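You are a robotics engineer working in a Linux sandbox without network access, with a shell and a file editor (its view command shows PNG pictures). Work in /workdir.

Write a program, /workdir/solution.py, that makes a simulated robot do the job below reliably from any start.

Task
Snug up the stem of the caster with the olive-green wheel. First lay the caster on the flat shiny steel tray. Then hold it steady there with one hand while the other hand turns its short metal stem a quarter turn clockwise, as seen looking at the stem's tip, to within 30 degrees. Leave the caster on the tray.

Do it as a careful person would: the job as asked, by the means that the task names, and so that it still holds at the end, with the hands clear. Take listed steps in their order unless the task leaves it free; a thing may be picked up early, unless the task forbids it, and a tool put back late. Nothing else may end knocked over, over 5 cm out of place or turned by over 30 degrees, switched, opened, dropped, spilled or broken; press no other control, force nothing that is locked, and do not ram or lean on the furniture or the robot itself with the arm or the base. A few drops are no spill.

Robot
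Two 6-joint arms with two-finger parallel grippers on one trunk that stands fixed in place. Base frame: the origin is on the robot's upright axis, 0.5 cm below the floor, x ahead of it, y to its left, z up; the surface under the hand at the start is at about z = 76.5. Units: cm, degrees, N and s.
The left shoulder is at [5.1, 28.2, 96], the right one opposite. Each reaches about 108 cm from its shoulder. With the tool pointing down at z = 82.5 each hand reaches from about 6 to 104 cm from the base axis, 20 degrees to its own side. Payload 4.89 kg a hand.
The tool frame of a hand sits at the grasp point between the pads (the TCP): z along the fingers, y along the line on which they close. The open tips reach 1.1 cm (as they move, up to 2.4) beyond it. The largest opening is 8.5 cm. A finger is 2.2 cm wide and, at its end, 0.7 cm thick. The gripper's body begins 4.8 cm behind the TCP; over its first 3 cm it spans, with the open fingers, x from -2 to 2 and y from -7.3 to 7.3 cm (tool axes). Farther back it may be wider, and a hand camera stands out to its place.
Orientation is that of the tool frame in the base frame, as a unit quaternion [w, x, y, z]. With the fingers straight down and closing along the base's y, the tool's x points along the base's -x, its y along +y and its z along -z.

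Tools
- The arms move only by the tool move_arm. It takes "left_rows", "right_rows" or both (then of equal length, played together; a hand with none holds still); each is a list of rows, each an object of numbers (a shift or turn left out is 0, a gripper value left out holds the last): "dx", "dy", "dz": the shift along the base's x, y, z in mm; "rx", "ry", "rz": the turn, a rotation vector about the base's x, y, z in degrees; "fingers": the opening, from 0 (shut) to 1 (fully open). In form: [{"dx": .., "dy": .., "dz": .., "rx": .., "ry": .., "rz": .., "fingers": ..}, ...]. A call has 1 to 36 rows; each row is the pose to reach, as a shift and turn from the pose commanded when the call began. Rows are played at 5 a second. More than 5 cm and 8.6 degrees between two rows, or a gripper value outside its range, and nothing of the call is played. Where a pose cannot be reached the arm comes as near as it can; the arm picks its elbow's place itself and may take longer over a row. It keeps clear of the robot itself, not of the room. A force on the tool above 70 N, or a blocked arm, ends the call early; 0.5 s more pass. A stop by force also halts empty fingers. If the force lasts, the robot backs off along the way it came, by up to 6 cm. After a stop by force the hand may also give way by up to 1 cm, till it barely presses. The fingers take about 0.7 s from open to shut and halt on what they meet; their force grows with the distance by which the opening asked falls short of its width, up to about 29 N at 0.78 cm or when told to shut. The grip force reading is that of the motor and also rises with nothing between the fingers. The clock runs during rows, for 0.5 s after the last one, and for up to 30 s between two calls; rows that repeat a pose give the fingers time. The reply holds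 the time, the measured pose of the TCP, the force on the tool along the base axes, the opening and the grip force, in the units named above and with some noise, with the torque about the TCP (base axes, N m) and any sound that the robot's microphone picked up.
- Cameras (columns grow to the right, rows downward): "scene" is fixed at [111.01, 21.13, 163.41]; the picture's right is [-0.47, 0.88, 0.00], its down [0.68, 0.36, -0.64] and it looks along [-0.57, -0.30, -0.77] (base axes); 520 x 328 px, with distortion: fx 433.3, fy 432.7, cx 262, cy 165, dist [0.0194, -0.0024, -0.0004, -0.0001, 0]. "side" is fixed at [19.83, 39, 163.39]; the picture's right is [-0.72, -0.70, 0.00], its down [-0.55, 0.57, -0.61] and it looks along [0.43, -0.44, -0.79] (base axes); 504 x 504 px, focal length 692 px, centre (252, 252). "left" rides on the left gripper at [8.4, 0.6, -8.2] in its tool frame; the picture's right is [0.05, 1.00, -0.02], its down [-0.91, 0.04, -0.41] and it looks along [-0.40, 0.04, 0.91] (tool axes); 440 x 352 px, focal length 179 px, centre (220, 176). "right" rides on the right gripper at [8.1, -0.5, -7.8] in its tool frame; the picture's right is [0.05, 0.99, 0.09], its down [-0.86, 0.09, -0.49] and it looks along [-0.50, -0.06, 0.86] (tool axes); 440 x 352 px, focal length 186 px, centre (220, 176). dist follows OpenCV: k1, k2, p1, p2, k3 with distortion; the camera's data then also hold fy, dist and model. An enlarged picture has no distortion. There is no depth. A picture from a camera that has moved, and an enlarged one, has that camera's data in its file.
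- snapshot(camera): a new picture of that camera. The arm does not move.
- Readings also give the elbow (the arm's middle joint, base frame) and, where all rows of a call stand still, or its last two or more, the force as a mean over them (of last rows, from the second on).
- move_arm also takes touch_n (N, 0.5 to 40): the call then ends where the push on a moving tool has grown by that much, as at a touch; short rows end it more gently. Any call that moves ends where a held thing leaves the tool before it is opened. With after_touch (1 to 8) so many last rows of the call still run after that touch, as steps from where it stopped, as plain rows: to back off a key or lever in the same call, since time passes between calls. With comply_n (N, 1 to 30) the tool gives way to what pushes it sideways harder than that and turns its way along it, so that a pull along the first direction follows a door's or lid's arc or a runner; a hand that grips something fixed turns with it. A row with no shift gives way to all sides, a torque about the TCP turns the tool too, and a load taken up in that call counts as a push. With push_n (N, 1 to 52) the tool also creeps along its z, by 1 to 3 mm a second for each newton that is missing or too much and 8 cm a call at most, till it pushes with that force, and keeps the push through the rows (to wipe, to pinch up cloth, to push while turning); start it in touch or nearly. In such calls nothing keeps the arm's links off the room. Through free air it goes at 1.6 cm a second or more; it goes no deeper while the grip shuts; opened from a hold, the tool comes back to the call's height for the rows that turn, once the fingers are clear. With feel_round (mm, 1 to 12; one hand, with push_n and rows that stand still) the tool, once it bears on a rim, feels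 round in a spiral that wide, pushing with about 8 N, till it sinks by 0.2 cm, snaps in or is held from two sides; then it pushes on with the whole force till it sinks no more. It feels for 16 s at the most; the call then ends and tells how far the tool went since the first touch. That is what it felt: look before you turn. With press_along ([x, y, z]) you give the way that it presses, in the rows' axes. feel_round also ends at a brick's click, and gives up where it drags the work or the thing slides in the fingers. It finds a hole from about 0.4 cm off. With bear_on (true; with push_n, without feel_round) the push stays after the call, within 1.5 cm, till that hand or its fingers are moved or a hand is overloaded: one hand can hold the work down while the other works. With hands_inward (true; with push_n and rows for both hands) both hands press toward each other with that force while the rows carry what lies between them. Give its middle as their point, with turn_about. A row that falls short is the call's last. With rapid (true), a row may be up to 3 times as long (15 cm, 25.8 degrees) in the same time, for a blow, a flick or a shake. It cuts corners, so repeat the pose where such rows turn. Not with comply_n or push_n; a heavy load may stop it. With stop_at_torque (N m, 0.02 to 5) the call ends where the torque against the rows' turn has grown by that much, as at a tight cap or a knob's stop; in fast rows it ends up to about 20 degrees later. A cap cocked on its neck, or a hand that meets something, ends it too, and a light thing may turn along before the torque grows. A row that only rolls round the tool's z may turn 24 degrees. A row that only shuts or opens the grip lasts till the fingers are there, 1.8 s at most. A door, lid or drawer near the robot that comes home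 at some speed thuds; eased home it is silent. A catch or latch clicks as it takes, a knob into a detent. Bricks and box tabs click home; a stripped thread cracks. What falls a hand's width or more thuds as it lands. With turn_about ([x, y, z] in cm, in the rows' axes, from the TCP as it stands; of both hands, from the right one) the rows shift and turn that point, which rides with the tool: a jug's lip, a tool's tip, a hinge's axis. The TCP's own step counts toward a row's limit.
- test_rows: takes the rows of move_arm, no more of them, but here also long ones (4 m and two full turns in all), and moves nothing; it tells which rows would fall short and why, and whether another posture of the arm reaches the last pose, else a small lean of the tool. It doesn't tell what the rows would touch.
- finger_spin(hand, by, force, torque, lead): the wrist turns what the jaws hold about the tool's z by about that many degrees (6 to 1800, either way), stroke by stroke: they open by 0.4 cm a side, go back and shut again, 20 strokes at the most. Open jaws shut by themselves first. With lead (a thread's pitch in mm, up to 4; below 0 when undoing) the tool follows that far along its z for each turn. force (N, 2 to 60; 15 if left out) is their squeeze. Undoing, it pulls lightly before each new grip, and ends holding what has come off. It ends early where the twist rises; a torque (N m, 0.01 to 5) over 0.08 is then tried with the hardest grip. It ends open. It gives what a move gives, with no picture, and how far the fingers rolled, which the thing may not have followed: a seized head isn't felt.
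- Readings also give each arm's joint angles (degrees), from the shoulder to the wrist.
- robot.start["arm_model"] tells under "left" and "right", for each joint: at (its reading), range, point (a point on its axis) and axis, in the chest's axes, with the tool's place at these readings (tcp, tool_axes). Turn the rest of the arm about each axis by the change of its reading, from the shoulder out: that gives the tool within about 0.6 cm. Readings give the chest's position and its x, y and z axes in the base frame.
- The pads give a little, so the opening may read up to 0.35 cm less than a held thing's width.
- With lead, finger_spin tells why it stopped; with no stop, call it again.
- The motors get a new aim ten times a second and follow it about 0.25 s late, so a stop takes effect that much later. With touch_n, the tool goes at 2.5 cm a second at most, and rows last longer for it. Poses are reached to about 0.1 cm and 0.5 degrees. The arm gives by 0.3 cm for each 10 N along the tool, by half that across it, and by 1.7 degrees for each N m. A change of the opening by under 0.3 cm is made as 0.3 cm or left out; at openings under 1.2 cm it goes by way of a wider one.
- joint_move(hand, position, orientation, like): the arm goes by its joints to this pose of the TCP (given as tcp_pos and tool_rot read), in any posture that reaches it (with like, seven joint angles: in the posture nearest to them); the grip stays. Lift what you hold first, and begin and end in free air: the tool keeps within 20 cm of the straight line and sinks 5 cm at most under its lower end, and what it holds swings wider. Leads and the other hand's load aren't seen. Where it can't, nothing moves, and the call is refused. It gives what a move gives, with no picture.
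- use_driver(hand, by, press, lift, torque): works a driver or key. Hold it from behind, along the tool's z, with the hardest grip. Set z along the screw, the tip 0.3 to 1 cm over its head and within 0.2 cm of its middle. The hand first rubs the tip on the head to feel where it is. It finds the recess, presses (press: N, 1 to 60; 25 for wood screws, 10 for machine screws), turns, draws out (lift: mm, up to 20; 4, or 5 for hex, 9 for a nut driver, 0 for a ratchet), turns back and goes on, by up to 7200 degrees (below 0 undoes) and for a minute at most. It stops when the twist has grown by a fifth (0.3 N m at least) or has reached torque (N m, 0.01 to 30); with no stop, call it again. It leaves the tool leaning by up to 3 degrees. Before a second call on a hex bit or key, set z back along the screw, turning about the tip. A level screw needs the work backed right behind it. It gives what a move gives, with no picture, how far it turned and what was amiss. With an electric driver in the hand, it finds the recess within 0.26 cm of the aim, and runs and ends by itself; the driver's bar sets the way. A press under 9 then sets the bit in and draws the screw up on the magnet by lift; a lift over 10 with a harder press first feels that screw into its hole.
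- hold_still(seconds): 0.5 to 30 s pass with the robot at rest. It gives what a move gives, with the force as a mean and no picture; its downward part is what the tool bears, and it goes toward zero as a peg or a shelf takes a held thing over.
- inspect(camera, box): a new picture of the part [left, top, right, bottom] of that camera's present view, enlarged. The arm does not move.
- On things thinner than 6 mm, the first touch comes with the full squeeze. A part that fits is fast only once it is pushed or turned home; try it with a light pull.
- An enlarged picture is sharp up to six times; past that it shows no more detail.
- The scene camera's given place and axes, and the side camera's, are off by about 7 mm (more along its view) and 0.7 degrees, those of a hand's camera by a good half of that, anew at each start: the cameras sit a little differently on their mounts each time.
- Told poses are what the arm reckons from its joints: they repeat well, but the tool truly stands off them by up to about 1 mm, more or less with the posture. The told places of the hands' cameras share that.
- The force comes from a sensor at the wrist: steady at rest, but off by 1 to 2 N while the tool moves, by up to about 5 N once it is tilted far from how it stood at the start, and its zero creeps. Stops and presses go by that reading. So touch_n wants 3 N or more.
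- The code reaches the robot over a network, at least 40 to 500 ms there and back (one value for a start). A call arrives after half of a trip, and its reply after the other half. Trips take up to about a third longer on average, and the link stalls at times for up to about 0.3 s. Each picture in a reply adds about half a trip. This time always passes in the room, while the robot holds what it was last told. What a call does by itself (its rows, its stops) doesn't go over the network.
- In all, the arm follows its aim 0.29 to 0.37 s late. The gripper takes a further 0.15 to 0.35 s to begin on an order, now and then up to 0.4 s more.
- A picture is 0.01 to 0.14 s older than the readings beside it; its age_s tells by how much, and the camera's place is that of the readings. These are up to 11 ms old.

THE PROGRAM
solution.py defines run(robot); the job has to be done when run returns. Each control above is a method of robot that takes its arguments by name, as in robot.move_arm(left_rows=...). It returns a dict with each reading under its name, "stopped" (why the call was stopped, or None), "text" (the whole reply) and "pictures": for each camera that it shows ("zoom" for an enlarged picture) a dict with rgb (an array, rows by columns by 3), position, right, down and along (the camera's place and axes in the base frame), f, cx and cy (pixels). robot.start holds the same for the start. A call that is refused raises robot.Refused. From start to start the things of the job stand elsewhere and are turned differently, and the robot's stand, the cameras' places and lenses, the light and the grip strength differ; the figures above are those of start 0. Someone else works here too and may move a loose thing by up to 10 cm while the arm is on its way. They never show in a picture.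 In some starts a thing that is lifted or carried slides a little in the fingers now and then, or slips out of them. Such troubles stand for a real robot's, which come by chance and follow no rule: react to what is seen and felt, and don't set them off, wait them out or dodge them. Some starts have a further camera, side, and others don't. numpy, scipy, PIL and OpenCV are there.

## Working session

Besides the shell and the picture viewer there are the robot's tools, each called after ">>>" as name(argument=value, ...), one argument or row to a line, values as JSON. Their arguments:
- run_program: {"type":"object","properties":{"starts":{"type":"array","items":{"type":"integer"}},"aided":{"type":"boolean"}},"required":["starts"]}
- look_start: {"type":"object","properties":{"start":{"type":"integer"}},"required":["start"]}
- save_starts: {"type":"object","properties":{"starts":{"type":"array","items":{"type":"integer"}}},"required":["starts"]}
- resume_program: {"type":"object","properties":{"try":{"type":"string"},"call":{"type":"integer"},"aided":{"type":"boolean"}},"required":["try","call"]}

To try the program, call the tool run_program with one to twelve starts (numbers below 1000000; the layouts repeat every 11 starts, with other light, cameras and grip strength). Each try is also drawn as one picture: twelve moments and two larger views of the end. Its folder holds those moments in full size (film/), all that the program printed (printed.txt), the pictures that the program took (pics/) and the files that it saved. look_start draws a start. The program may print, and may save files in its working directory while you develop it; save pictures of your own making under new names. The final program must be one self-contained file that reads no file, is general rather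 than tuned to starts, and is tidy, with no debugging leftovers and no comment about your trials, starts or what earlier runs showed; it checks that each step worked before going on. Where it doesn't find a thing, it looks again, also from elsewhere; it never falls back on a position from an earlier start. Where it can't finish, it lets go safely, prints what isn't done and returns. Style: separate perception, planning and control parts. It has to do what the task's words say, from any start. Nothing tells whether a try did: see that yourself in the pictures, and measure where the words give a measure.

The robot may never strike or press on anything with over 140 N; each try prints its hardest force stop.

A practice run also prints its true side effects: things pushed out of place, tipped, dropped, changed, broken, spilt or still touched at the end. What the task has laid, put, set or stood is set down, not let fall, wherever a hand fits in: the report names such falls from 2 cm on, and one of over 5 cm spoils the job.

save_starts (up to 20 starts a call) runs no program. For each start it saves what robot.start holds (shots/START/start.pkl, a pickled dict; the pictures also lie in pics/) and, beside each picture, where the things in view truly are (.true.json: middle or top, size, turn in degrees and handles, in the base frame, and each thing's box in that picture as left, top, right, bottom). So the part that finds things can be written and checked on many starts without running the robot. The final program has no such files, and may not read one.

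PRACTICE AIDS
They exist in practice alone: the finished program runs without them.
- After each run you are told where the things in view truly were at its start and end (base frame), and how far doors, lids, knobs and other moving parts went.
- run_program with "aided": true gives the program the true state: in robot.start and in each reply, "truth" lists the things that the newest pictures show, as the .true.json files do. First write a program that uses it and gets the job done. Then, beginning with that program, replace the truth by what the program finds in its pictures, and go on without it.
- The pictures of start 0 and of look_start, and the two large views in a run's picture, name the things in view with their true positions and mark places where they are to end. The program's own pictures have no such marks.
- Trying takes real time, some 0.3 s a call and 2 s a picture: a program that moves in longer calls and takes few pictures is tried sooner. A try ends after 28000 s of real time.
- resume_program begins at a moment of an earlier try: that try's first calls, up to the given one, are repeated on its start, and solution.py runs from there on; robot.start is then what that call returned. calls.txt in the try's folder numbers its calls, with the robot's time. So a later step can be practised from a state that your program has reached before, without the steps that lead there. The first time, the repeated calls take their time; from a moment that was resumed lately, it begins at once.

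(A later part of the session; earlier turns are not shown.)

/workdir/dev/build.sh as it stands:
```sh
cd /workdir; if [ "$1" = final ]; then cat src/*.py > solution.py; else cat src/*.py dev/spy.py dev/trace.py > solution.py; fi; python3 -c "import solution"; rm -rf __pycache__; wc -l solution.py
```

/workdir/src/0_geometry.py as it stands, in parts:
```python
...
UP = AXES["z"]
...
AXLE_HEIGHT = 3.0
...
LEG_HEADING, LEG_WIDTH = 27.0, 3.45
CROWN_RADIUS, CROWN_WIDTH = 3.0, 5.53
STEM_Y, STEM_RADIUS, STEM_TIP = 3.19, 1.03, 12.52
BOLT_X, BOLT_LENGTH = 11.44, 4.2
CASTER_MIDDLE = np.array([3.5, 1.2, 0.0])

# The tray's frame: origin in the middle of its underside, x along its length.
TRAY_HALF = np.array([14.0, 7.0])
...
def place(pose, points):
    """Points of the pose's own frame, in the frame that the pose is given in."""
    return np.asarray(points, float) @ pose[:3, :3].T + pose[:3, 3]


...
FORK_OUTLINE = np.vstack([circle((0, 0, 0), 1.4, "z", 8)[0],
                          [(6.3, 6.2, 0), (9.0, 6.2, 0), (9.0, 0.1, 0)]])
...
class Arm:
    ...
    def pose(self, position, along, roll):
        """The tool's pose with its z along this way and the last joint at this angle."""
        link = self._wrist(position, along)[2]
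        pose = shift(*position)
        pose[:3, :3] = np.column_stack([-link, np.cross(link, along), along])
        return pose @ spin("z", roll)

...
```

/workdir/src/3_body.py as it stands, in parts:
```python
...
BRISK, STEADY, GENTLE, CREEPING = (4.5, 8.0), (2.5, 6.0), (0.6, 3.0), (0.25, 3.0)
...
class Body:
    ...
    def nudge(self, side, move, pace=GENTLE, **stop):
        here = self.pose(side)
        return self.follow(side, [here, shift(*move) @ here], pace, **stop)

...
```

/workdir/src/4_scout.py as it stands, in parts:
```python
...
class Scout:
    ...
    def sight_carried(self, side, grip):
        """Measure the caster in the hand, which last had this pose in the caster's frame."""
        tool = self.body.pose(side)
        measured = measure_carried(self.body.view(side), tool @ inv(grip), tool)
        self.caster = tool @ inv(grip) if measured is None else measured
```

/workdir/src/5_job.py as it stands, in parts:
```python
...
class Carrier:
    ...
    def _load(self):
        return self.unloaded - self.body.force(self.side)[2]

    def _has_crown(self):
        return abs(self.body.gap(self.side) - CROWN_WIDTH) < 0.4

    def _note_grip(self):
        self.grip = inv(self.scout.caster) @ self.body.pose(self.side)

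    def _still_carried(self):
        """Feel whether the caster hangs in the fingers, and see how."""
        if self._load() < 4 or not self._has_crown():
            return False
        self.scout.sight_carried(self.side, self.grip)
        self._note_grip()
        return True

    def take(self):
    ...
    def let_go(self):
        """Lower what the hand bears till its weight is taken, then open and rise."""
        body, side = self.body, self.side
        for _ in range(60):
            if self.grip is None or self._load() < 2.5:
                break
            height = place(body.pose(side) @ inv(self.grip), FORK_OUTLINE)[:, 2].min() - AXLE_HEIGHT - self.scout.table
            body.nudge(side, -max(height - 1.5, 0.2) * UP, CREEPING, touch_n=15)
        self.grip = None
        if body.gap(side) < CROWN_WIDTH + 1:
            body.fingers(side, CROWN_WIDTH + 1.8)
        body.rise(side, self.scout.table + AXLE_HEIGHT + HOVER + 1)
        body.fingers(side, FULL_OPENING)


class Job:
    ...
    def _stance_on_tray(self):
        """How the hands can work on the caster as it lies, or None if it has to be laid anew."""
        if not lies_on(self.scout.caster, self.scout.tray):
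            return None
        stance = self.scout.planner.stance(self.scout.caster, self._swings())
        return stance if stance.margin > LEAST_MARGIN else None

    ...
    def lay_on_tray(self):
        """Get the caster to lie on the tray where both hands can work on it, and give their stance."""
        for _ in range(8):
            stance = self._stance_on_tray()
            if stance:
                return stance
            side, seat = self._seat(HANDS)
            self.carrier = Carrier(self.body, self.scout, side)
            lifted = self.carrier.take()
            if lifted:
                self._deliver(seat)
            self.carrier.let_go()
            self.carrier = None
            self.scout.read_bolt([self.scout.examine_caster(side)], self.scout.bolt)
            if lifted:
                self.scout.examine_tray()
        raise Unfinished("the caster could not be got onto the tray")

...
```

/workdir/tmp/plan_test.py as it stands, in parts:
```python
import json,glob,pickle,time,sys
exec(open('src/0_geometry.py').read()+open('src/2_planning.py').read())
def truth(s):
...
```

```bash
cd /workdir && python3 - <<'E'
import pickle,numpy as np
for run,idx in (('010_start2',list(range(63,73))+list(range(81,88))+list(range(97,114))),('010_start12',list(range(57,66))+list(range(81,88))+list(range(224,241)))):
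    L=pickle.load(open('runs/%s/log.pkl'%run,'rb'))
    h='right' if run=='010_start2' else 'left'
    print(run)
    for i in idx:
        e=L[i];r=e['reading']
        T=e['truth']
        print(i,e['name'],r['t'],r[h+'_tcp_pos'],'F',r[h+'_wrist_force'],'T',r[h+'_torque'],r[h+'_finger_gap'],r[h+'_finger_force'],(r['stopped'] or '')[:150], [T[k]['centre'] for k in ('caster wheel','caster stem') if k in e['fresh']], [l for l in r['text'].splitlines() if 'sound' in l or 'heard' in l])
E
cat runs/010_start2/printed.txt
```

```text
010_start2
63 move_arm 150.3 [48.74, 12.51, 78.55] F [0.1, 0.7, 0.3] T [-0.11, 0.01, 0.0] 8.51 0.0  [[49.6, 4.6, 78.7], [49.9, 15.1, 78.7]] []
64 snapshot 150.3 [48.74, 12.51, 78.55] F [0.1, 0.7, 0.3] T [-0.11, 0.01, 0.0] 8.51 0.0  [[49.6, 4.6, 78.7], [49.9, 15.1, 78.7]] []
65 hold_still 152.2 [48.74, 12.51, 78.55] F [0.4, 0.8, 0.3] T [-0.12, 0.04, -0.01] 8.51 0.1  [[49.6, 4.6, 78.7], [49.9, 15.1, 78.7]] []
66 move_arm 154.6 [48.72, 12.52, 78.56] F [-0.1, -0.5, 1.8] T [0.11, 0.14, 0.0] 5.68 21.1  [[49.6, 4.6, 78.7], [49.9, 15.1, 78.7]] []
67 move_arm 158.1 [48.76, 12.51, 82.02] F [-1.2, 2.9, 2.1] T [0.0, 0.22, -0.08] 5.15 20.2  [[49.4, 4.3, 78.7], [49.7, 14.8, 78.8]] []
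68 hold_still 159.2 [48.76, 12.51, 82.02] F [-1.4, 3.0, 2.4] T [-0.06, 0.2, -0.08] 5.15 20.2  [[49.4, 4.3, 78.7], [49.7, 14.8, 78.8]] []
69 hold_still 160.3 [48.76, 12.51, 82.02] F [-1.0, 2.8, 2.0] T [0.02, 0.25, -0.08] 5.15 19.9  [[49.4, 4.3, 78.7], [49.7, 14.8, 78.8]] []
70 move_arm 162.7 [48.8, 12.46, 82.03] F [0.0, 1.0, 0.6] T [-0.13, -0.02, -0.01] 7.33 0.0  [[49.5, 4.4, 78.7], [49.9, 14.9, 78.7]] []
71 move_arm 164.6 [48.77, 12.45, 85.15] F [-0.3, 1.1, -0.3] T [-0.17, -0.04, -0.03] 7.33 0.1  [[49.5, 4.4, 78.7], [49.9, 14.9, 78.7]] []
72 move_arm 166.3 [48.78, 12.45, 85.15] F [-0.5, 0.9, -0.3] T [-0.15, -0.07, -0.03] 8.51 0.2  [[49.5, 4.4, 78.7], [49.9, 14.9, 78.7]] []
81 hold_still 192.2 [48.71, 12.26, 78.59] F [0.1, 0.5, 0.9] T [-0.09, 0.01, 0.01] 8.51 0.0  [[49.5, 4.4, 78.7], [49.9, 14.9, 78.7]] []
82 move_arm 194.3 [48.69, 12.28, 78.61] F [-0.3, -0.1, 3.1] T [0.2, 0.1, 0.01] 5.68 21.4  [[49.5, 4.4, 78.7], [49.9, 14.9, 78.7]] []
83 move_arm 197.8 [48.71, 12.33, 81.84] F [0.7, 1.1, 0.1] T [-0.13, 0.19, -0.1] 5.25 20.5  [[49.5, 4.4, 78.7], [49.8, 14.9, 78.8]] []
84 hold_still 198.8 [48.7, 12.33, 81.84] F [1.0, 1.1, 0.3] T [-0.14, 0.18, -0.06] 5.25 20.9  [[49.5, 4.4, 78.7], [49.8, 14.9, 78.8]] []
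85 hold_still 199.9 [48.7, 12.33, 81.84] F [0.7, 1.0, 0.7] T [-0.17, 0.16, -0.1] 5.25 20.8  [[49.5, 4.4, 78.7], [49.8, 14.9, 78.8]] []
86 move_arm 202.8 [48.64, 12.29, 81.91] F [-0.3, 0.4, 0.2] T [-0.08, -0.06, -0.01] 7.33 0.1  [[49.7, 4.5, 78.7], [50.1, 15.0, 78.7]] []
87 move_arm 204.7 [48.74, 12.3, 85.21] F [0.1, 0.5, -0.6] T [-0.09, 0.01, -0.03] 7.33 0.0  [[49.7, 4.5, 78.7], [50.1, 15.0, 78.7]] []
97 hold_still 231.5 [48.97, 12.49, 78.57] F [0.3, 0.6, 0.7] T [-0.08, 0.02, 0.0] 8.51 0.1  [[49.7, 4.5, 78.7], [50.1, 15.0, 78.7]] []
98 move_arm 233.4 [48.96, 12.51, 78.57] F [1.3, 1.5, 0.5] T [0.15, 0.09, -0.03] 5.68 21.2  [[49.7, 4.5, 78.7], [50.1, 15.0, 78.8]] []
99 move_arm 236.3 [49.0, 12.53, 81.52] F [-0.2, 1.2, -8.6] T [0.13, 0.04, -0.03] 5.63 21.0  [[49.8, 4.5, 81.6], [50.2, 15.0, 81.7]] []
100 hold_still 237.4 [49.0, 12.53, 81.51] F [-0.1, 1.1, -8.7] T [0.13, 0.05, -0.02] 5.63 20.9  [[49.8, 4.5, 81.6], [50.2, 15.0, 81.7]] []
101 snapshot 237.4 [49.0, 12.53, 81.51] F [-0.1, 1.1, -8.7] T [0.13, 0.05, -0.02] 5.63 20.9  [[49.8, 4.5, 81.6], [50.2, 15.0, 81.7]] []
102 move_arm 241.4 [52.17, 8.78, 81.51] F [-0.2, 0.8, -8.0] T [0.12, 0.17, -0.01] 5.63 20.7  [[56.6, 2.1, 81.6], [52.0, 11.5, 81.7]] []
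103 hold_still 242.4 [52.17, 8.79, 81.51] F [-0.1, 0.8, -8.3] T [0.11, 0.18, -0.02] 5.63 20.5  [[56.6, 2.1, 81.6], [52.0, 11.6, 81.7]] []
104 snapshot 242.4 [52.17, 8.79, 81.51] F [-0.1, 0.8, -8.3] T [0.11, 0.18, -0.02] 5.63 20.5  [[56.6, 2.1, 81.6], [52.0, 11.6, 81.7]] []
105 move_arm 246.8 [56.07, 4.39, 81.53] F [-0.2, 0.6, -8.3] T [0.03, 0.25, -0.01] 5.63 20.6  [[63.1, 0.6, 81.7], [54.6, 6.8, 81.7]] []
106 hold_still 247.9 [56.07, 4.39, 81.53] F [0.1, 0.7, -8.5] T [0.02, 0.29, 0.0] 5.63 20.2  [[63.1, 0.6, 81.7], [54.6, 6.8, 81.7]] []
107 snapshot 247.9 [56.07, 4.39, 81.53] F [0.1, 0.7, -8.5] T [0.02, 0.29, 0.0] 5.63 20.2  [[63.1, 0.6, 81.7], [54.6, 6.8, 81.7]] []
108 move_arm 252.5 [60.98, -0.46, 81.49] F [0.4, 1.1, -8.8] T [-0.19, 0.34, -0.02] 5.52 21.6  [[68.8, -0.4, 79.5], [58.6, 1.0, 81.7]] []
109 hold_still 253.6 [60.98, -0.46, 81.49] F [0.2, 1.1, -8.8] T [-0.19, 0.32, -0.02] 5.52 21.3  [[68.8, -0.4, 79.5], [58.6, 1.0, 81.7]] []
110 snapshot 253.6 [60.98, -0.46, 81.49] F [0.2, 1.1, -8.8] T [-0.19, 0.32, -0.02] 5.52 21.3  [[68.8, -0.4, 79.5], [58.6, 1.0, 81.7]] []
111 move_arm 259.0 [66.82, -5.19, 81.96] F [-0.1, 0.3, -9.3] T [-0.23, 0.23, -0.02] 5.52 22.1  [[74.0, -1.4, 81.3], [64.1, -5.0, 81.3]] []
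112 hold_still 260.1 [66.82, -5.18, 81.97] F [-0.3, 0.6, -9.1] T [-0.26, 0.21, -0.03] 5.52 22.1  [[74.0, -1.4, 81.3], [64.1, -5.0, 81.3]] []
113 snapshot 260.1 [66.82, -5.18, 81.97] F [-0.3, 0.6, -9.1] T [-0.26, 0.21, -0.03] 5.52 22.1  [[74.0, -1.4, 81.3], [64.1, -5.0, 81.3]] []
010_start12
57 hold_still 161.6 [44.63, 12.89, 77.89] F [-1.1, -0.3, 0.1] T [0.04, -0.13, 0.01] 8.51 0.1  [[46.9, 5.3, 78.0], [45.2, 15.7, 78.0]] []
58 move_arm 164.8 [44.59, 12.89, 77.9] F [-2.1, 2.5, 0.0] T [-0.16, -0.07, -0.07] 5.68 28.5  [[47.0, 5.3, 78.0], [45.2, 15.6, 78.0]] []
59 move_arm 168.0 [44.58, 12.87, 81.02] F [-0.3, -0.1, -8.7] T [0.29, 0.09, 0.0] 5.68 29.1  [[47.0, 5.3, 81.2], [45.2, 15.6, 81.2]] []
60 hold_still 169.3 [44.57, 12.86, 81.02] F [-0.2, -0.2, -8.5] T [0.31, 0.1, 0.0] 5.68 28.8  [[47.0, 5.2, 81.2], [45.2, 15.6, 81.2]] []
61 snapshot 169.3 [44.57, 12.86, 81.02] F [-0.2, -0.2, -8.5] T [0.31, 0.1, 0.0] 5.68 28.8  [[47.0, 5.2, 81.2], [45.2, 15.6, 81.2]] []
62 move_arm 173.1 [47.34, 13.81, 80.87] F [-0.3, 0.0, -0.2] T [0.03, -0.05, 0.0] 5.78 0.0 stopped in row 7 (left hand): the force on the tool changed by as much as was asked; the commanded pose now lies on the row's line, as far along as th [[47.0, 6.2, 78.0], [49.2, 16.5, 78.0]] []
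63 hold_still 174.4 [47.29, 13.82, 81.03] F [-0.8, 0.7, 5.6] T [0.11, 0.11, -0.17] 5.35 27.7  [[47.2, 6.2, 78.0], [48.9, 16.5, 78.1]] []
64 move_arm 177.3 [47.27, 13.85, 81.14] F [-0.2, -0.5, -0.3] T [0.07, -0.03, 0.01] 7.36 0.1  [[47.4, 6.1, 78.0], [48.9, 16.5, 78.0]] []
65 move_arm 179.6 [47.31, 13.8, 84.68] F [-0.4, -0.4, -0.5] T [0.06, -0.06, -0.01] 7.36 0.1  [[47.4, 6.1, 78.0], [48.9, 16.5, 78.0]] []
81 hold_still 222.7 [47.44, 14.03, 77.88] F [-0.4, 0.0, 0.8] T [0.0, -0.07, -0.01] 8.51 0.1  [[47.4, 6.1, 78.0], [48.9, 16.5, 78.0]] []
82 move_arm 225.7 [47.43, 14.04, 77.9] F [-1.5, 2.5, 1.5] T [0.19, 0.1, -0.03] 5.68 28.3  [[47.4, 6.1, 78.0], [48.9, 16.5, 78.0]] []
83 move_arm 229.6 [47.42, 14.01, 80.94] F [-1.4, -0.9, -4.9] T [0.05, -0.01, -0.09] 5.35 29.0  [[47.4, 6.1, 78.1], [49.0, 16.5, 78.3]] []
84 hold_still 231.0 [47.42, 14.01, 80.94] F [-1.5, -0.7, -5.1] T [0.03, -0.04, -0.09] 5.35 29.0  [[47.4, 6.1, 78.1], [49.0, 16.5, 78.3]] []
85 snapshot 231.0 [47.42, 14.01, 80.94] F [-1.5, -0.7, -5.1] T [0.03, -0.04, -0.09] 5.35 29.0  [[47.4, 6.1, 78.1], [49.0, 16.5, 78.3]] []
86 move_arm 235.7 [52.33, 14.75, 81.15] F [0.6, 0.1, -3.3] T [0.15, 0.05, -0.04] 5.28 27.3 stopped in row 11 (left hand): the force on the tool changed by as much as was asked; the commanded pose now lies on the row's line, as far along as t [[48.2, 8.1, 77.5], [54.9, 16.2, 78.5]] []
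87 hold_still 237.1 [52.28, 14.71, 81.16] F [0.9, 1.3, -3.6] T [0.11, -0.01, -0.03] 5.28 26.8  [[48.2, 8.1, 77.5], [54.9, 16.1, 78.5]] []
224 hold_still 500.1 [52.43, 14.72, 77.95] F [-0.5, -0.8, 0.5] T [0.13, -0.06, 0.01] 8.51 0.1  [[48.2, 8.0, 77.5], [54.9, 16.0, 78.4]] []
225 move_arm 502.3 [52.42, 14.73, 77.98] F [-0.5, -1.7, 0.1] T [0.42, -0.18, 0.04] 5.68 29.3  [[48.2, 8.0, 77.5], [54.9, 16.0, 78.4]] []
226 move_arm 505.8 [52.42, 14.76, 81.39] F [0.6, -0.9, -8.6] T [0.41, -0.06, -0.03] 5.68 28.5  [[48.2, 8.0, 80.9], [55.0, 16.0, 81.7]] []
227 hold_still 507.2 [52.42, 14.76, 81.39] F [0.4, -1.0, -8.4] T [0.43, -0.1, -0.02] 5.68 29.4  [[48.2, 8.0, 80.9], [55.0, 16.0, 81.7]] []
228 snapshot 507.2 [52.42, 14.76, 81.39] F [0.4, -1.0, -8.4] T [0.43, -0.1, -0.02] 5.68 29.4  [[48.2, 8.0, 80.9], [54.9, 16.0, 81.7]] []
229 move_arm 512.9 [58.23, 13.99, 80.87] F [-0.3, -1.0, -8.1] T [0.25, -0.3, -0.03] 5.68 28.8  [[50.6, 11.8, 81.1], [61.0, 13.2, 81.0]] []
230 hold_still 514.2 [58.23, 13.99, 80.87] F [-0.5, -1.0, -8.0] T [0.25, -0.33, -0.02] 5.68 29.3  [[50.6, 11.8, 81.1], [61.0, 13.2, 80.9]] []
231 snapshot 514.2 [58.23, 13.99, 80.87] F [-0.5, -1.0, -8.0] T [0.25, -0.33, -0.02] 5.68 29.3  [[50.6, 11.8, 81.1], [61.0, 13.2, 80.9]] []
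232 move_arm 519.1 [62.15, 12.31, 80.82] F [-0.5, -0.8, -8.7] T [0.03, -0.35, -0.02] 5.68 28.4  [[54.9, 15.7, 80.9], [63.7, 10.0, 80.9]] []
233 hold_still 520.5 [62.15, 12.32, 80.79] F [-0.6, -0.7, -8.4] T [0.01, -0.36, -0.02] 5.68 29.3  [[54.9, 15.7, 80.9], [63.7, 10.0, 80.9]] []
234 snapshot 520.5 [62.15, 12.32, 80.79] F [-0.6, -0.7, -8.4] T [0.01, -0.36, -0.02] 5.68 29.3  [[54.9, 15.7, 80.9], [63.7, 10.0, 80.9]] []
235 move_arm 525.4 [63.79, 11.62, 80.89] F [-0.9, -0.7, -8.4] T [-0.15, -0.25, -0.01] 5.51 29.1  [[60.4, 18.7, 79.2], [63.4, 8.8, 81.1]] []
236 hold_still 526.7 [63.79, 11.62, 80.89] F [-0.6, -0.7, -8.1] T [-0.15, -0.22, -0.01] 5.51 29.5  [[60.4, 18.7, 79.2], [63.4, 8.8, 81.1]] []
237 snapshot 526.7 [63.79, 11.62, 80.89] F [-0.6, -0.7, -8.1] T [-0.15, -0.22, -0.01] 5.51 29.5  [[60.4, 18.7, 79.2], [63.4, 8.8, 81.1]] []
238 move_arm 532.0 [64.7, 12.59, 81.35] F [-0.7, -1.1, -8.4] T [-0.13, -0.06, -0.03] 5.51 29.8  [[67.1, 20.2, 81.0], [62.5, 10.8, 81.0]] []
239 hold_still 533.4 [64.7, 12.59, 81.34] F [-0.7, -1.0, -8.5] T [-0.13, -0.07, -0.04] 5.51 29.4  [[67.1, 20.2, 81.0], [62.5, 10.8, 81.0]] []
240 snapshot 533.4 [64.7, 12.59, 81.34] F [-0.7, -1.0, -8.5] T [-0.13, -0.07, -0.04] 5.51 29.4  [[67.1, 20.2, 81.0], [62.5, 10.8, 81.0]] []
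Done: the caster lies on the tray, its stem turned 94 degrees clockwise.
```

View /workdir/runs/010_start2/film.png

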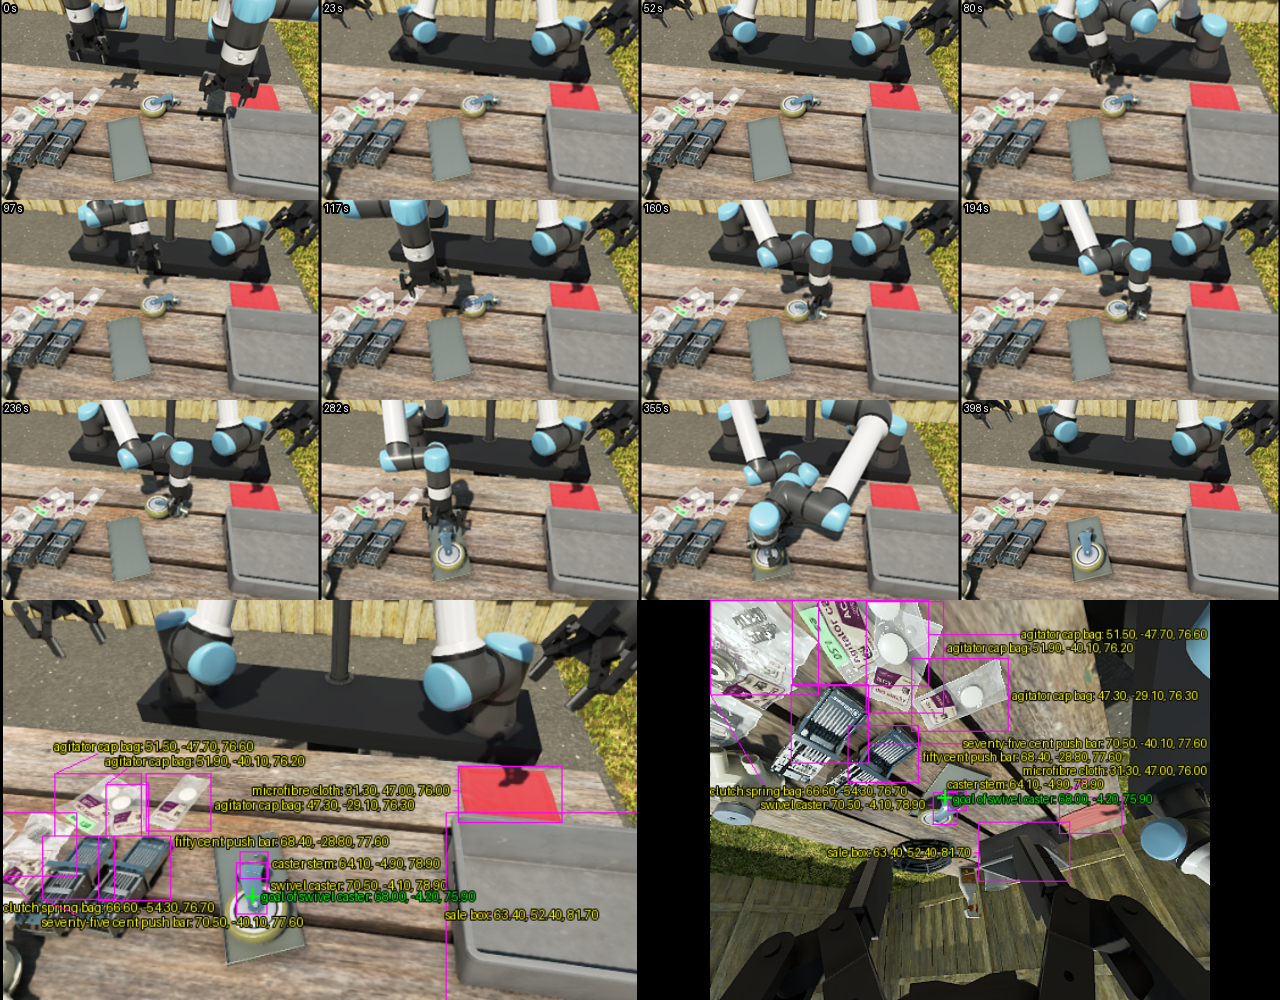

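```bash
cd /workdir && python3 - <<'E'
import pickle,numpy as np
for run in ('010_start2','010_start12'):
    L=pickle.load(open('runs/%s/log.pkl'%run,'rb'))
    print(run, L[0]['truth']['caster wheel'], L[0]['truth']['caster stem'])
    last=None
    for i,e in enumerate(L):
        T=e['truth']
        def now(t):
            s=str(t); import re
            m=re.search(r"'now': (-?[\d.]+)",s); return float(m.group(1)) if m else None
        cur=(now(T['caster wheel']),now(T['caster stem']))
        if last is None or abs(cur[0]-last[0])>0.8 or abs(cur[1]-last[1])>0.8:
            print(i,e['tag'],e['name'],cur); last=cur
E
```

```text
010_start2 {'name': 'caster wheel', 'centre': [47.4, 1.8, 78.7], 'moves': 'turns', 'axis': [0.0, 0.0, 1.0], 'pivot': [47.4, 1.8, 78.7], 'now': -0.0, 'shut_open': [0.0, 360.0]} {'name': 'caster stem', 'centre': [41.9, 10.7, 78.7], 'moves': 'turns', 'axis': [-0.25, 0.97, 0.0], 'pivot': [42.3, 9.2, 78.7], 'now': 0.0, 'shut_open': [0.0, 360.0]}
0  start (-0.0, 0.0)
52 take move_arm (28.1, -5.4)
67 take move_arm (25.4, -4.8)
102 carry move_arm (23.4, -5.0)
105 carry move_arm (21.8, -5.0)
108 carry move_arm (16.0, -5.1)
142 hold move_arm (21.9, -4.9)
150 _stroke move_arm (21.8, -42.5)
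159 _stroke move_arm (21.7, -45.8)
160 _stroke move_arm (21.6, -94.1)
010_start12 {'name': 'caster wheel', 'centre': [46.9, 5.3, 78.0], 'moves': 'turns', 'axis': [0.0, 0.0, 1.0], 'pivot': [46.9, 5.3, 78.0], 'now': -0.0, 'shut_open': [0.0, 360.0]} {'name': 'caster stem', 'centre': [45.2, 15.7, 78.0], 'moves': 'turns', 'axis': [0.14, 0.99, 0.0], 'pivot': [45.0, 14.1, 78.0], 'now': 0.0, 'shut_open': [0.0, 360.0]}
0  start (-0.0, 0.0)
62 carry move_arm (-6.3, 0.2)
83 take move_arm (-7.3, 0.6)
86 carry move_arm (-6.0, 0.6)
229 carry move_arm (-3.0, 0.6)
232 carry move_arm (0.1, 0.6)
255 let_go move_arm (-5.9, 0.7)
270 hold move_arm (1.1, 0.7)
278 _stroke move_arm (1.1, -44.0)
287 _stroke move_arm (1.1, -45.7)
288 _stroke move_arm (1.1, -89.9)
```

```bash
cd /workdir && cat src/1_perception.py
```

```text
# =============================================================================
# Perception: what the pictures say about the table, the tray and the caster
# =============================================================================

def camera_pose(picture):
    pose = shift(*picture["position"])
    axes = np.column_stack([picture["right"], picture["down"], picture["along"]])
    pose[:3, :3] = Rotation.from_matrix(axes).as_matrix()
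    return pose


def sample(image, pixels):
    """The image's values at a two-dimensional array of pixels."""
    return cv2.remap(image, np.clip(pixels, -1e4, 1e4).astype(np.float32), None,
                     cv2.INTER_LINEAR, borderMode=cv2.BORDER_REPLICATE)


def grid(xs, ys):
    return np.stack(np.meshgrid(xs, ys), axis=-1).astype(float)


class View:
    """A picture without distortion, its camera's pose, and the part of it that the robot hides."""

    COARSE = 4

    def __init__(self, picture, correction, balls):
        self.pose = camera_pose(picture) @ correction
        self.focal = np.array([picture["f"], picture.get("fy", picture["f"])])
        self.centre = np.array([picture["cx"], picture["cy"]]) - 0.5
        rgb = np.ascontiguousarray(picture["rgb"], np.uint8)
        if picture.get("dist") is not None:
            lens = np.vstack([np.c_[np.diag(self.focal), self.centre], (0, 0, 1)])
            maps = cv2.initUndistortRectifyMap(lens, np.array(picture["dist"], float), None, lens,
                                               rgb.shape[1::-1], cv2.CV_32FC1)
            rgb = cv2.remap(rgb, *maps, cv2.INTER_LINEAR, borderMode=cv2.BORDER_REPLICATE)
        self.size = np.array(rgb.shape[1::-1])
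        self.shade = np.log(cv2.GaussianBlur(rgb.astype(np.float32), (0, 0), 0.7) + 20)

        offsets = balls[:, :3] - self.pose[:3, 3]
        ranges = norm(offsets, axis=1)
        along = self.rays(grid(*(np.arange(0, side, self.COARSE) for side in self.size))) @ offsets.T
        hit = (along > 0) & (ranges ** 2 - along ** 2 < balls[:, 3] ** 2) & (ranges > balls[:, 3] + 2)
        self.robot_range = np.where(hit, along, 1e3).min(axis=-1, initial=1e3)

    def rays(self, pixels):
        flat = (pixels - self.centre) / self.focal
        return unit(np.concatenate([flat, np.ones_like(flat[..., :1])], axis=-1)) @ self.pose[:3, :3].T

    def project(self, points, pose=None):
        seen = place(inv(self.pose if pose is None else pose), points)
        return self.centre + self.focal * seen[..., :2] / np.maximum(seen[..., 2:], 0.05)

    def shows(self, points):
        """Which of the points are in the picture and not behind the robot."""
        pixels = self.project(points)
        inside = np.clip(pixels, 3, self.size - 4)
        cells = np.rint(inside / self.COARSE - 0.2).astype(int)
        ranges = norm(points - self.pose[:3, 3], axis=-1)
        return (pixels == inside).all(axis=-1) & (ranges < self.robot_range[cells[..., 1], cells[..., 0]])

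    def pixels_per_cm(self, point):
        return self.focal[0] / max(place(inv(self.pose), point)[2], 1.0)


def straight(start, end, count):
    """Points on a straight edge, and their tangents."""
    return line(start, end, count), np.tile(unit(np.subtract(end, start, dtype=float)), (count, 1))


def edge_set(*edges, paler=0):
    """Rows of point, tangent and the side that is paler: 1 left, -1 right, 0 either."""
    rows = np.vstack([np.hstack(edge) for edge in edges])
    return np.c_[rows, np.full(len(rows), paler)]


class Cylinder:
    """A solid cylinder about a coordinate axis of a frame."""

    def __init__(self, frame, axis, first, last, radius):
        self.frame = frame @ {"x": spin("y", 90), "y": spin("x", -90), "z": np.eye(4)}[axis]
        self.ends, self.radius = (first, last), radius

    def _placed(self, edge):
        return place(self.frame, edge[0]), edge[1] @ self.frame[:3, :3].T

    def rim(self, end, count):
        return self._placed(circle((0, 0, self.ends[end]), self.radius, "z", count))

    def sides(self, eye, count):
        """The two lines along which it turns away from the eye."""
        x, y, _ = place(inv(self.frame), eye)
        angles = np.arctan2(y, x) + np.array([-1, 1]) * np.arccos(min(self.radius / np.hypot(x, y), 1))
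        heights = np.linspace(*self.ends, count + 2)[[1, -2]]
        return [self._placed(straight((x, y, heights[0]), (x, y, heights[1]), count))
                for x, y in zip(self.radius * np.cos(angles), self.radius * np.sin(angles))]

    def hexagon(self, first_corner):
        """The edges of the six-sided prism round it."""
        low, high = (circle((0, 0, end), self.radius / np.cos(np.pi / 6), "z", 6, first_corner, first_corner + 360)[0]
                     for end in self.ends)
        starts = np.vstack([low, low, high])
        ways = np.vstack([high, np.roll(low, 1, axis=0), np.roll(high, 1, axis=0)]) - starts
        return [self._placed((starts + share * ways, unit(ways))) for share in (0.27, 0.73)]

    def hides(self, points, eye):
        starts = place(inv(self.frame), points)
        ways = place(inv(self.frame), eye) - starts + 1e-9
        crossings = (np.add(self.ends, (0.03, -0.03)) - starts[:, 2:]) / ways[:, 2:]
        enter, leave = np.sort(np.clip(crossings, 0, 1), axis=1).T
        nearest = -(starts * ways)[:, :2].sum(axis=1) / (ways[:, :2] ** 2).sum(axis=1)
        passing = starts + np.clip(nearest, enter, leave)[:, None] * ways
        return (leave > enter) & (norm(passing[:, :2], axis=1) < self.radius - 0.04)


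STEM_AXIS = shift(y=STEM_Y)
PLATE = Cylinder(STEM_AXIS, "x", 8.6, 8.94, 2.89)
STEM = Cylinder(STEM_AXIS, "x", 9.8, STEM_TIP - 0.1, STEM_RADIUS)
CASTER_SOLIDS = ([PLATE, STEM, Cylinder(STEM_AXIS, "x", 6.0, 8.6, 2.85), Cylinder(STEM_AXIS, "x", 8.9, 9.8, 1.23),
                  Cylinder(np.eye(4), "z", -1.3, 1.3, WHEEL_RADIUS)]
                 + [Cylinder(shift(x, 0.47 * x), "z", 1.7, 2.3, 1.4 + 0.12 * x) for x in range(2, 7)])
# The pale hub: the two sides of the black ring in it, and its border with the olive tyre.
WHEEL_EDGES = np.vstack([edge_set(circle((0, 0, height), radius, "z", 48), paler=paler)
                         for height, radius, paler in ((1.34, 3.69, 1), (1.41, 3.99, -1), (1.48, 4.76, 1))])
LEG_EDGES = edge_set(circle((0, 0, 2.3), 1.35, "z", 10, 125, 300), circle((0, 0, 2.97), 0.37, "z", 8),
                     straight((0, 1.42, 2.34), (5.5, 5.05, 1.85), 20),
                     straight((1, -1.07, 2.11), (5.5, 0.5, 2.72), 16))
ROUND_EDGES = edge_set(PLATE.rim(0, 48), PLATE.rim(1, 48), circle((STEM_TIP, STEM_Y, 0), 0.92, "x", 24),
                       circle((STEM_TIP, STEM_Y, 0), 0.37, "x", 10))


def in_sight(edges, solids, eye):
    return edges[~np.any([solid.hides(edges[:, :3], eye) for solid in solids], axis=0)]


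# A shape gives the edges of a thing that are seen from an eye's place in the thing's frame.

def wheel_shape(eye):
    return WHEEL_EDGES


def caster_shape(eye):
    edges = np.vstack([WHEEL_EDGES, ROUND_EDGES, edge_set(*STEM.sides(eye, 10))])
    return np.vstack([in_sight(edges, CASTER_SOLIDS, eye), LEG_EDGES])


def bolt_shape(angle):
    """What turns with the stem: its nut, and the bolt through it with a head at each end."""
    stem = STEM_AXIS @ spin("x", angle)
    bolt = stem @ shift(BOLT_X)
    nut, head = Cylinder(bolt, "y", 1.5, 1.87, 0.48), Cylinder(bolt, "y", -2.14, -1.58, 0.51)
    shanks = Cylinder(bolt, "y", 1.0, 1.5, 0.25), Cylinder(bolt, "y", -1.58, -1.0, 0.25)
    flats = nut.hexagon(0) + head.hexagon(30) + Cylinder(stem, "x", 9.35, 9.79, 1.23).hexagon(0)
    return lambda eye: in_sight(edge_set(*flats, *shanks[0].sides(eye, 2), *shanks[1].sides(eye, 2)),
                                CASTER_SOLIDS[:4] + [nut, head], eye)


def rim_edges(one, two):
    """The two sides of the bright top of the tray's wall between two corners."""
    ends, count = line(one, two, 30)[[1, -2]] + TRAY_RIM * UP, int(1.5 * norm(two - one))
    return np.vstack([edge_set(straight(*ends + out * unit(one + two), count), paler=np.sign(out))
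                      for out in (0.03, -0.03 - TRAY_WALL)])


TRAY_WALLS = [rim_edges(one, two) for one, two in zip(TRAY_CORNERS, np.roll(TRAY_CORNERS, -1, axis=0))]


def tray_shape(eye):
    return np.vstack(TRAY_WALLS)


class Matches(namedtuple("Matches", "points normals found offsets clarity")):
    """Edge points of a thing, their normals in a picture, the pixels on these at which the
    picture has an edge, how far that is from where it was expected, and how clear it is."""

    def misses(self, view, pose, camera):
        return ((view.project(place(pose, self.points), camera) - self.found) * self.normals).sum(axis=1)


def match_edges(view, shape, pose, reach):
    """Seek the shape's edges in the view, up to so many pixels from where the pose puts them."""
    edges = shape(place(inv(pose), view.pose[:3, 3]))
    edges = edges[view.shows(place(pose, edges[:, :3]))]
    points, paler = edges[:, :3], edges[:, 6:] * np.sign(np.linalg.det(pose))
    if not len(points):
        return Matches(points, *[np.empty((0, 2))] * 2, *[np.empty(0)] * 2)
    pixels = view.project(place(pose, points))
    tangents = unit(view.project(place(pose, points + 0.01 * edges[:, 3:6])) - pixels)
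    normals = tangents[:, ::-1] * (1, -1)
    steps = np.arange(-np.ceil(reach) - 1, np.ceil(reach) + 1.1, 0.5)
    across = pixels[:, None] + steps[:, None] * normals[:, None]
    profiles = np.exp(np.mean([sample(view.shade, across + k * tangents[:, None]) for k in (-1.5, 0, 1.5)], axis=0))
    slopes = profiles[:, 2:] - profiles[:, :-2]
    strength = np.where(paler, paler * slopes[..., 2], norm(slopes, axis=-1) / np.sqrt(3))
    before, here, after = strength[:, :-2], strength[:, 1:-1], strength[:, 2:]
    contrast = np.maximum(here, 0) / profiles[:, 2:-2].mean(axis=-1)
    clarity = (here >= before) * (here > after) * contrast ** 2 / (contrast ** 2 + 0.04 ** 2)
    best = np.arange(len(points)), np.argmax(clarity * np.exp(-(steps[2:-2] / reach) ** 2), axis=1)
    bend = np.minimum(before[best] - 2 * here[best] + after[best], -1e-6)
    offsets = steps[2:-2][best[1]] + np.clip(0.25 * (before[best] - after[best]) / bend, -0.25, 0.25)
    return Matches(points, normals, pixels + offsets[:, None] * normals, offsets, clarity[best])


def support(view, shape, pose, tolerance=0.07):
    """The share of the shape's edges that the view bears out, to within so many cm."""
    spread = max(tolerance * view.pixels_per_cm(pose[:3, 3]), 1.0)
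    matches = match_edges(view, shape, pose, 2 * spread)
    return (matches.clarity * np.exp(-0.5 * (matches.offsets / spread) ** 2)).sum() / (len(matches.points) + 10)


def nudged(pose, change):
    return pose @ rigid(change[:3], change[3:])


def adjust(misses, state, weights, spread):
    """One robust least-squares step; the state is counted in the errors that are to be expected."""
    miss, ones = misses(state), np.eye(len(state))
    slopes = np.column_stack([(misses(state + 0.01 * one) - miss) / 0.01 for one in ones])
    step = np.zeros(len(state))
    for _ in range(4):
        weighted = slopes.T * (0.25 * weights / (spread ** 2 + (miss + slopes @ step) ** 2))
        step = -np.linalg.solve(weighted @ slopes + ones, weighted @ miss + state)
    return state + step


Sighting = namedtuple("Sighting", "support pose")

# Rounds of a fit: in each, edges are sought so many cm away.
FINE = (0.3, 0.2, 0.12, 0.08, 0.08)
NEAR = (0.45, 0.45) + FINE
WIDE = (1.0, 0.8, 0.6) + NEAR


def best_of(sightings):
    return max(sightings, key=lambda sighting: sighting.support, default=Sighting(0.0, None))


def fit(view, shape, guess, leeway, rounds):
    """Lay the shape's edges on those in the view; the leeway is the guess's error in three turns and three shifts."""
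    def pose_at(state):
        return nudged(guess, state * leeway)

    def misses(state):
        return matches.misses(view, pose_at(state), view.pose)

    state = np.zeros(6)
    for reach in rounds:
        span = max(reach * view.pixels_per_cm(guess[:3, 3]), 2.0)
        matches = match_edges(view, shape, pose_at(state), span)
        state = adjust(misses, state, matches.clarity, 0.35 * span)
    return Sighting(support(view, shape, pose_at(state)), pose_at(state))


def mount_error(views, casters):
    """How a hand's camera truly sits, from the casters that it saw from several sides.

    Gives the correction of its pose and the one caster that all views then show, or None
    if they do not agree on one.
    """
    leeway = np.array([3, 3, 3, 2, 2, 2, 0.5, 0.5, 0.5, 0.5, 0.5, 0.8])
    matches = [match_edges(view, caster_shape, caster, 2.5) for view, caster in zip(views, casters)]

    def poses_at(state):
        change = state * leeway
        return nudged(np.eye(4), change[6:]), nudged(casters[-1], change[:6])

    def misses(state):
        error, caster = poses_at(state)
        return np.concatenate([seen.misses(view, caster, view.pose @ error) for view, seen in zip(views, matches)])

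    state = np.zeros(12)
    for spread in (2.0, 2.0, 1.0, 0.7, 0.7):
        state = adjust(misses, state, np.concatenate([seen.clarity for seen in matches]), spread)
    agreed = np.percentile(np.abs(misses(state)), 80) < 1.6 and np.abs(state[6:]).max() < 4
    return poses_at(state) if agreed else None


def top_view(view, height, scale):
    """The picture laid on a level plane over the work: its shade, where it is seen, and each cell's place."""
    cells = grid(*(np.arange(low, high, 1 / scale) for low, high in WORK_AREA))
    points = np.dstack([cells, np.full(cells.shape[:2], height)])
    return sample(view.shade, view.project(points)), view.shows(points), points


def slopes_of(image):
    return [cv2.Sobel(image, cv2.CV_32F, *order, scale=1 / 8) for order in ((1, 0), (0, 1))]


def spot_wheel(view, table):
    """The level pose at which the view shows rings most like those of the wheel."""
    scale = 4
    shade, seen, points = top_view(view, table + AXLE_HEIGHT + WHEEL_FACE, scale)
    slopes = np.dstack(slopes_of(shade[..., 2]))
    slopes *= seen[..., None] / (norm(slopes, axis=-1, keepdims=True) + 0.04)
    offsets = grid(*[np.arange(-7 * scale, 7 * scale + 1) / scale] * 2)
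    eye, sightings = view.pose[:3, 3], []
    for size in np.arange(0.88, 1.2, 0.03):
        rings = sum(sign * np.exp(-((norm(offsets, axis=-1) / size - radius) / 0.22) ** 2)
                    for radius, sign in ((3.6, -1), (4.1, 1), (4.8, -1)))
        votes = sum(cv2.filter2D(slopes[..., k], -1, rings * unit(offsets)[..., k]) for k in (0, 1))
        face = eye + (points.reshape(-1, 3)[np.argmax(votes)] - eye) / size
        if -2 < face[2] - points[0, 0, 2] < 3:
            sightings.append(Sighting(votes.max() / np.abs(rings).sum(), shift(*face - WHEEL_FACE * UP)))
    return best_of(sightings)


def spot_caster(view, table):
    """The caster, wherever the view shows it and on whichever side it lies, or None."""
    likeness, wheel = spot_wheel(view, table)
    if likeness < 0.27:
        return None
    wheel = best_of(fit(view, wheel_shape, nudged(wheel, (x, y, 0, 0, 0, 0)), (6, 6, 0, 1, 1, 1), NEAR)
                    for x, y in ((0, 0), (14, 0), (-14, 0), (0, 14), (0, -14))).pose
    guesses = []
    for base, side in itertools.product((wheel, shift(*wheel[:3, 3])), (np.eye(4), MIRROR)):
        guess = max((base @ spin("z", heading) @ side for heading in range(0, 360, 4)),
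                    key=lambda pose: support(view, caster_shape, pose, 0.15))
        guesses += [guess @ spin("z", step) for step in (-4, 0, 4)]
    sighting = best_of(fit(view, caster_shape, guess, (4, 4, 4, 0.5, 0.5, 0.5), NEAR) for guess in guesses)
    return Sighting(likeness * view.shows(place(sighting.pose, CASTER_OUTLINE)).mean(), sighting.pose)


def measure(view, shape, guesses, leeway, rounds, needed):
    """The pose that fits best, from any of the guesses, or None if the view does not bear it out."""
    sighting = best_of(fit(view, shape, guess, leeway, rounds) for guess in guesses)
    return sighting.pose if sighting.support >= needed else None


def measure_caster(view, guess):
    guesses = [guess @ spin("z", step) for step in (-3, 0, 3)]
    return measure(view, caster_shape, guesses, (4, 4, 4, 0.5, 0.5, 0.5), FINE, 0.62)


def measure_carried(view, guess, tool):
    """The caster in the fingers, where it may have slid down or drooped."""
    guesses = [tool @ shift(z=slide) @ spin("y", -droop) @ inv(tool) @ guess
               for slide in (0, 0.5, 1.0, 1.5) for droop in range(-4, 25, 4)]
    return measure(view, caster_shape, guesses, (3, 4, 2, 0.3, 0.3, 0.4), NEAR, 0.58)


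def measure_held(view, guess):
    """The caster from its stem's side, after the holding hand may have swivelled it a little."""
    guesses = [guess @ shift(3.0 + slide, 1.5) @ spin("z", swivel) @ shift(-3.0, -1.5)
               for slide in (-0.3, 0, 0.3) for swivel in range(-6, 7, 2)]
    return measure(view, caster_shape, guesses, (1.5, 1.5, 2, 0.3, 0.3, 0.15), FINE, 0.45)


def measure_bolt(views, caster):
    """The bolt's angle, clockwise from level as seen facing the stem's tip, or None if none stands out."""
    def score(angle, tolerance):
        shape = bolt_shape(angle)
        return np.mean([support(view, shape, caster, tolerance) for view in views])

    angles = np.arange(0, 360, 4)
    scores = np.array([score(angle, 0.06) for angle in angles])
    best = angles[np.argmax(scores)]
    if scores.max() - scores[np.abs(wrap(angles - best, 180)) > 20].max() < 0.07:
        return None
    best = max(range(best - 3, best + 4), key=lambda angle: score(angle, 0.04))
    return wrap(-best * np.sign(np.linalg.det(caster)), 180)


def spot_tray(view, table):
    """Where the view best shows a smooth, grey oblong of the tray's size, or None."""
    scale = 2
    shade, seen, points = top_view(view, table + TRAY_RIM / 2, 2 * scale)
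    shade = cv2.GaussianBlur(shade, (0, 0), 1.0)[::2, ::2]
    seen, points = seen[::2, ::2], points[::2, ::2]
    along_x, along_y = (slope * seen[..., None] for slope in slopes_of(shade))
    grain = np.hypot(along_x.mean(axis=-1), along_y.mean(axis=-1))
    typical = np.median(grain[seen]) + 0.002 if seen.any() else 1.0
    grey = seen & (np.ptp(shade, axis=-1) < 0.6) & (shade.max(axis=-1) > 4.0)
    smooth = grey * typical / (grain + typical)
    length, width = np.rint(TRAY_HALF * scale).astype(int)
    offsets = grid(*[np.arange(-length - 6, length + 7)] * 2)

    def mean_over(image, patch):
        return cv2.filter2D(image.astype(np.float32), -1, patch / patch.sum(), borderType=cv2.BORDER_CONSTANT)

    sightings = []
    for heading in range(0, 180, 3):
        axes = spin("z", heading)[:2, :2].astype(np.float32)
        local = offsets @ axes
        within = np.abs(local) < (length - 3, width - 3)
        steps = [norm(along_x * axes[0, k] + along_y * axes[1, k], axis=-1) for k in (0, 1)]
        walls = []
        for k, half in enumerate((length, width)):
            edge = ndimage.maximum_filter(steps[k] / (steps[k] + 3 * steps[1 - k] + 2 * typical), 3)
            walls += [mean_over(edge, within[..., 1 - k] & (np.abs(local[..., k] - at) < 0.6)) for at in (-half, half)]
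        scores = mean_over(smooth, within.all(axis=-1)) * (np.mean(walls, axis=0) + np.min(walls, axis=0)) / 2
        x, y, _ = points.reshape(-1, 3)[np.argmax(scores)]
        sightings.append(Sighting(scores.max(), shift(x, y, table) @ spin("z", heading)))
    return best_of(sightings) if best_of(sightings).support > 0.28 else None


def measure_tray(view, guess, height_leeway=0.05):
    """The tray by its rim, which has to show on at least three sides."""
    steps = itertools.product((-0.5, 0, 0.5), (-0.5, 0, 0.5), (-height_leeway, height_leeway))
    tray = measure(view, tray_shape, [guess @ shift(*step) for step in steps], (0, 0, 3, 1, 1, height_leeway), WIDE, 0.4)
    if tray is None:
        return None
    walls = [support(view, lambda eye, wall=wall: wall, tray) for wall in TRAY_WALLS]
    return tray if sorted(walls)[1] > 0.2 else None


def relief(views):
    """Points on the surfaces in the first view: for each patch, the height at which all views agree."""
    first, eye = views[0], views[0].pose[:3, 3]
    rays = first.rays(grid(*map(np.arange, first.size)))
    falls = rays / np.maximum(-rays[..., 2:], 0.05)
    heights = NOMINAL_TABLE + np.arange(-6, 24, 0.5)

    def mean(image):
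        return cv2.GaussianBlur(image, (0, 0), 2.2)

    def spread(one, two):
        return mean(one * two) - mean(one) * mean(two)

    own = first.shade.mean(axis=-1) - 5
    own_spread, agreement = spread(own, own), []
    for height in heights:
        points = eye + falls * (eye[2] - height)
        likeness = []
        for view in views[1:]:
            other = sample(view.shade, view.project(points)).mean(axis=-1) - 5
            likeness.append(view.shows(points) * 2 * spread(own, other) / (own_spread + spread(other, other) + 2e-4))
        agreement.append(np.min(likeness, axis=0))
    agreement = np.array(agreement)
    best = heights[agreement.argmax(axis=0)]
    rival = np.where(np.abs(heights[:, None, None] - best) > 3, agreement, 0).max(axis=0)
    points = eye + falls * (eye[2] - best[..., None])
    sure = (1 - agreement.max(axis=0) < np.minimum(0.2, 0.5 * (1 - rival))) & first.shows(points)
    sure &= (best > heights[0]) & (best < heights[-1]) & (ndimage.morphological_gradient(best, 3) <= 1.0)
    patches, _ = ndimage.label(sure)
    return points[sure & (np.bincount(patches.ravel())[patches] > 30)]


def standing_about(points, casters):
    """Of points with their heights over the table, those that rise from it and are not the caster's."""
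    points = points[points[:, 2] > 1.8]
    for caster in casters:
        spine = place(caster, line((0, 0, 0), (9, STEM_Y, 0), 5))
        beside = norm(points[:, None, :2] - spine[:, :2], axis=-1).min(axis=1) > WHEEL_RADIUS + 3
        points = points[beside]
    return points
```

```bash
cd /workdir && python3 - <<'E'
import re
p='src/5_job.py'; s=open(p).read()
s=s.replace('''        if self._load() < 4 or not self._has_crown():
            return False
        self.scout.sight_carried(self.side, self.grip)
        self._note_grip()
        return True
''','''        load = self._load()
        if load < 0.45 * CASTER_WEIGHT or not self._has_crown():
            return False
        seen = self.scout.sight_carried(self.side, self.grip)
        self._note_grip()
        return seen or load > 0.85 * CASTER_WEIGHT
''')
s=s.replace('''            if self.grip is None or self._load() < 2.5:
                break
            height = place(body.pose(side) @ inv(self.grip), FORK_OUTLINE)[:, 2].min() - AXLE_HEIGHT - self.scout.table
            body.nudge(side, -max(height - 1.5, 0.2) * UP, CREEPING, touch_n=15)
''','''            if self.grip is None or self._load() < 0.3 * CASTER_WEIGHT:
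                break
            lowest = place(body.pose(side) @ inv(self.grip), FORK_OUTLINE)[:, 2].min() - AXLE_HEIGHT
            if not body.nudge(side, -max(lowest - self.scout.table - 1.5, 0.2) * UP, CREEPING, touch_n=12):
                break
''')
s=s.replace("for _ in range(8):\n            stance = self._stance_on_tray()","for _ in range(12):\n            stance = self._stance_on_tray()")
open(p,'w').write(s)
p='src/4_scout.py'; s=open(p).read()
s=s.replace('''        """Measure the caster in the hand, which last had this pose in the caster's frame."""''','''        """Measure the caster in the hand, which last had this pose in the caster's frame; False if unseen."""''')
s=s.rstrip('\n')+'\n        return measured is not None\n'
open(p,'w').write(s)
p='src/0_geometry.py'; s=open(p).read()
s=s.replace("CROWN_RADIUS, CROWN_WIDTH = 3.0, 5.53","CROWN_WIDTH = 5.53")
s=s.replace("CASTER_MIDDLE = np.array([3.5, 1.2, 0.0])\n","CASTER_MIDDLE = np.array([3.5, 1.2, 0.0])\nCASTER_WEIGHT = 9.0\n")
open(p,'w').write(s)
E
grep -n CROWN_RADIUS src/*.py; sh dev/build.sh; df -h /workdir | tail -1; du -sh runs
```

```text
1552 solution.py
/dev/vda        252G  2.1G   80G   3% /
661M	runs
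```

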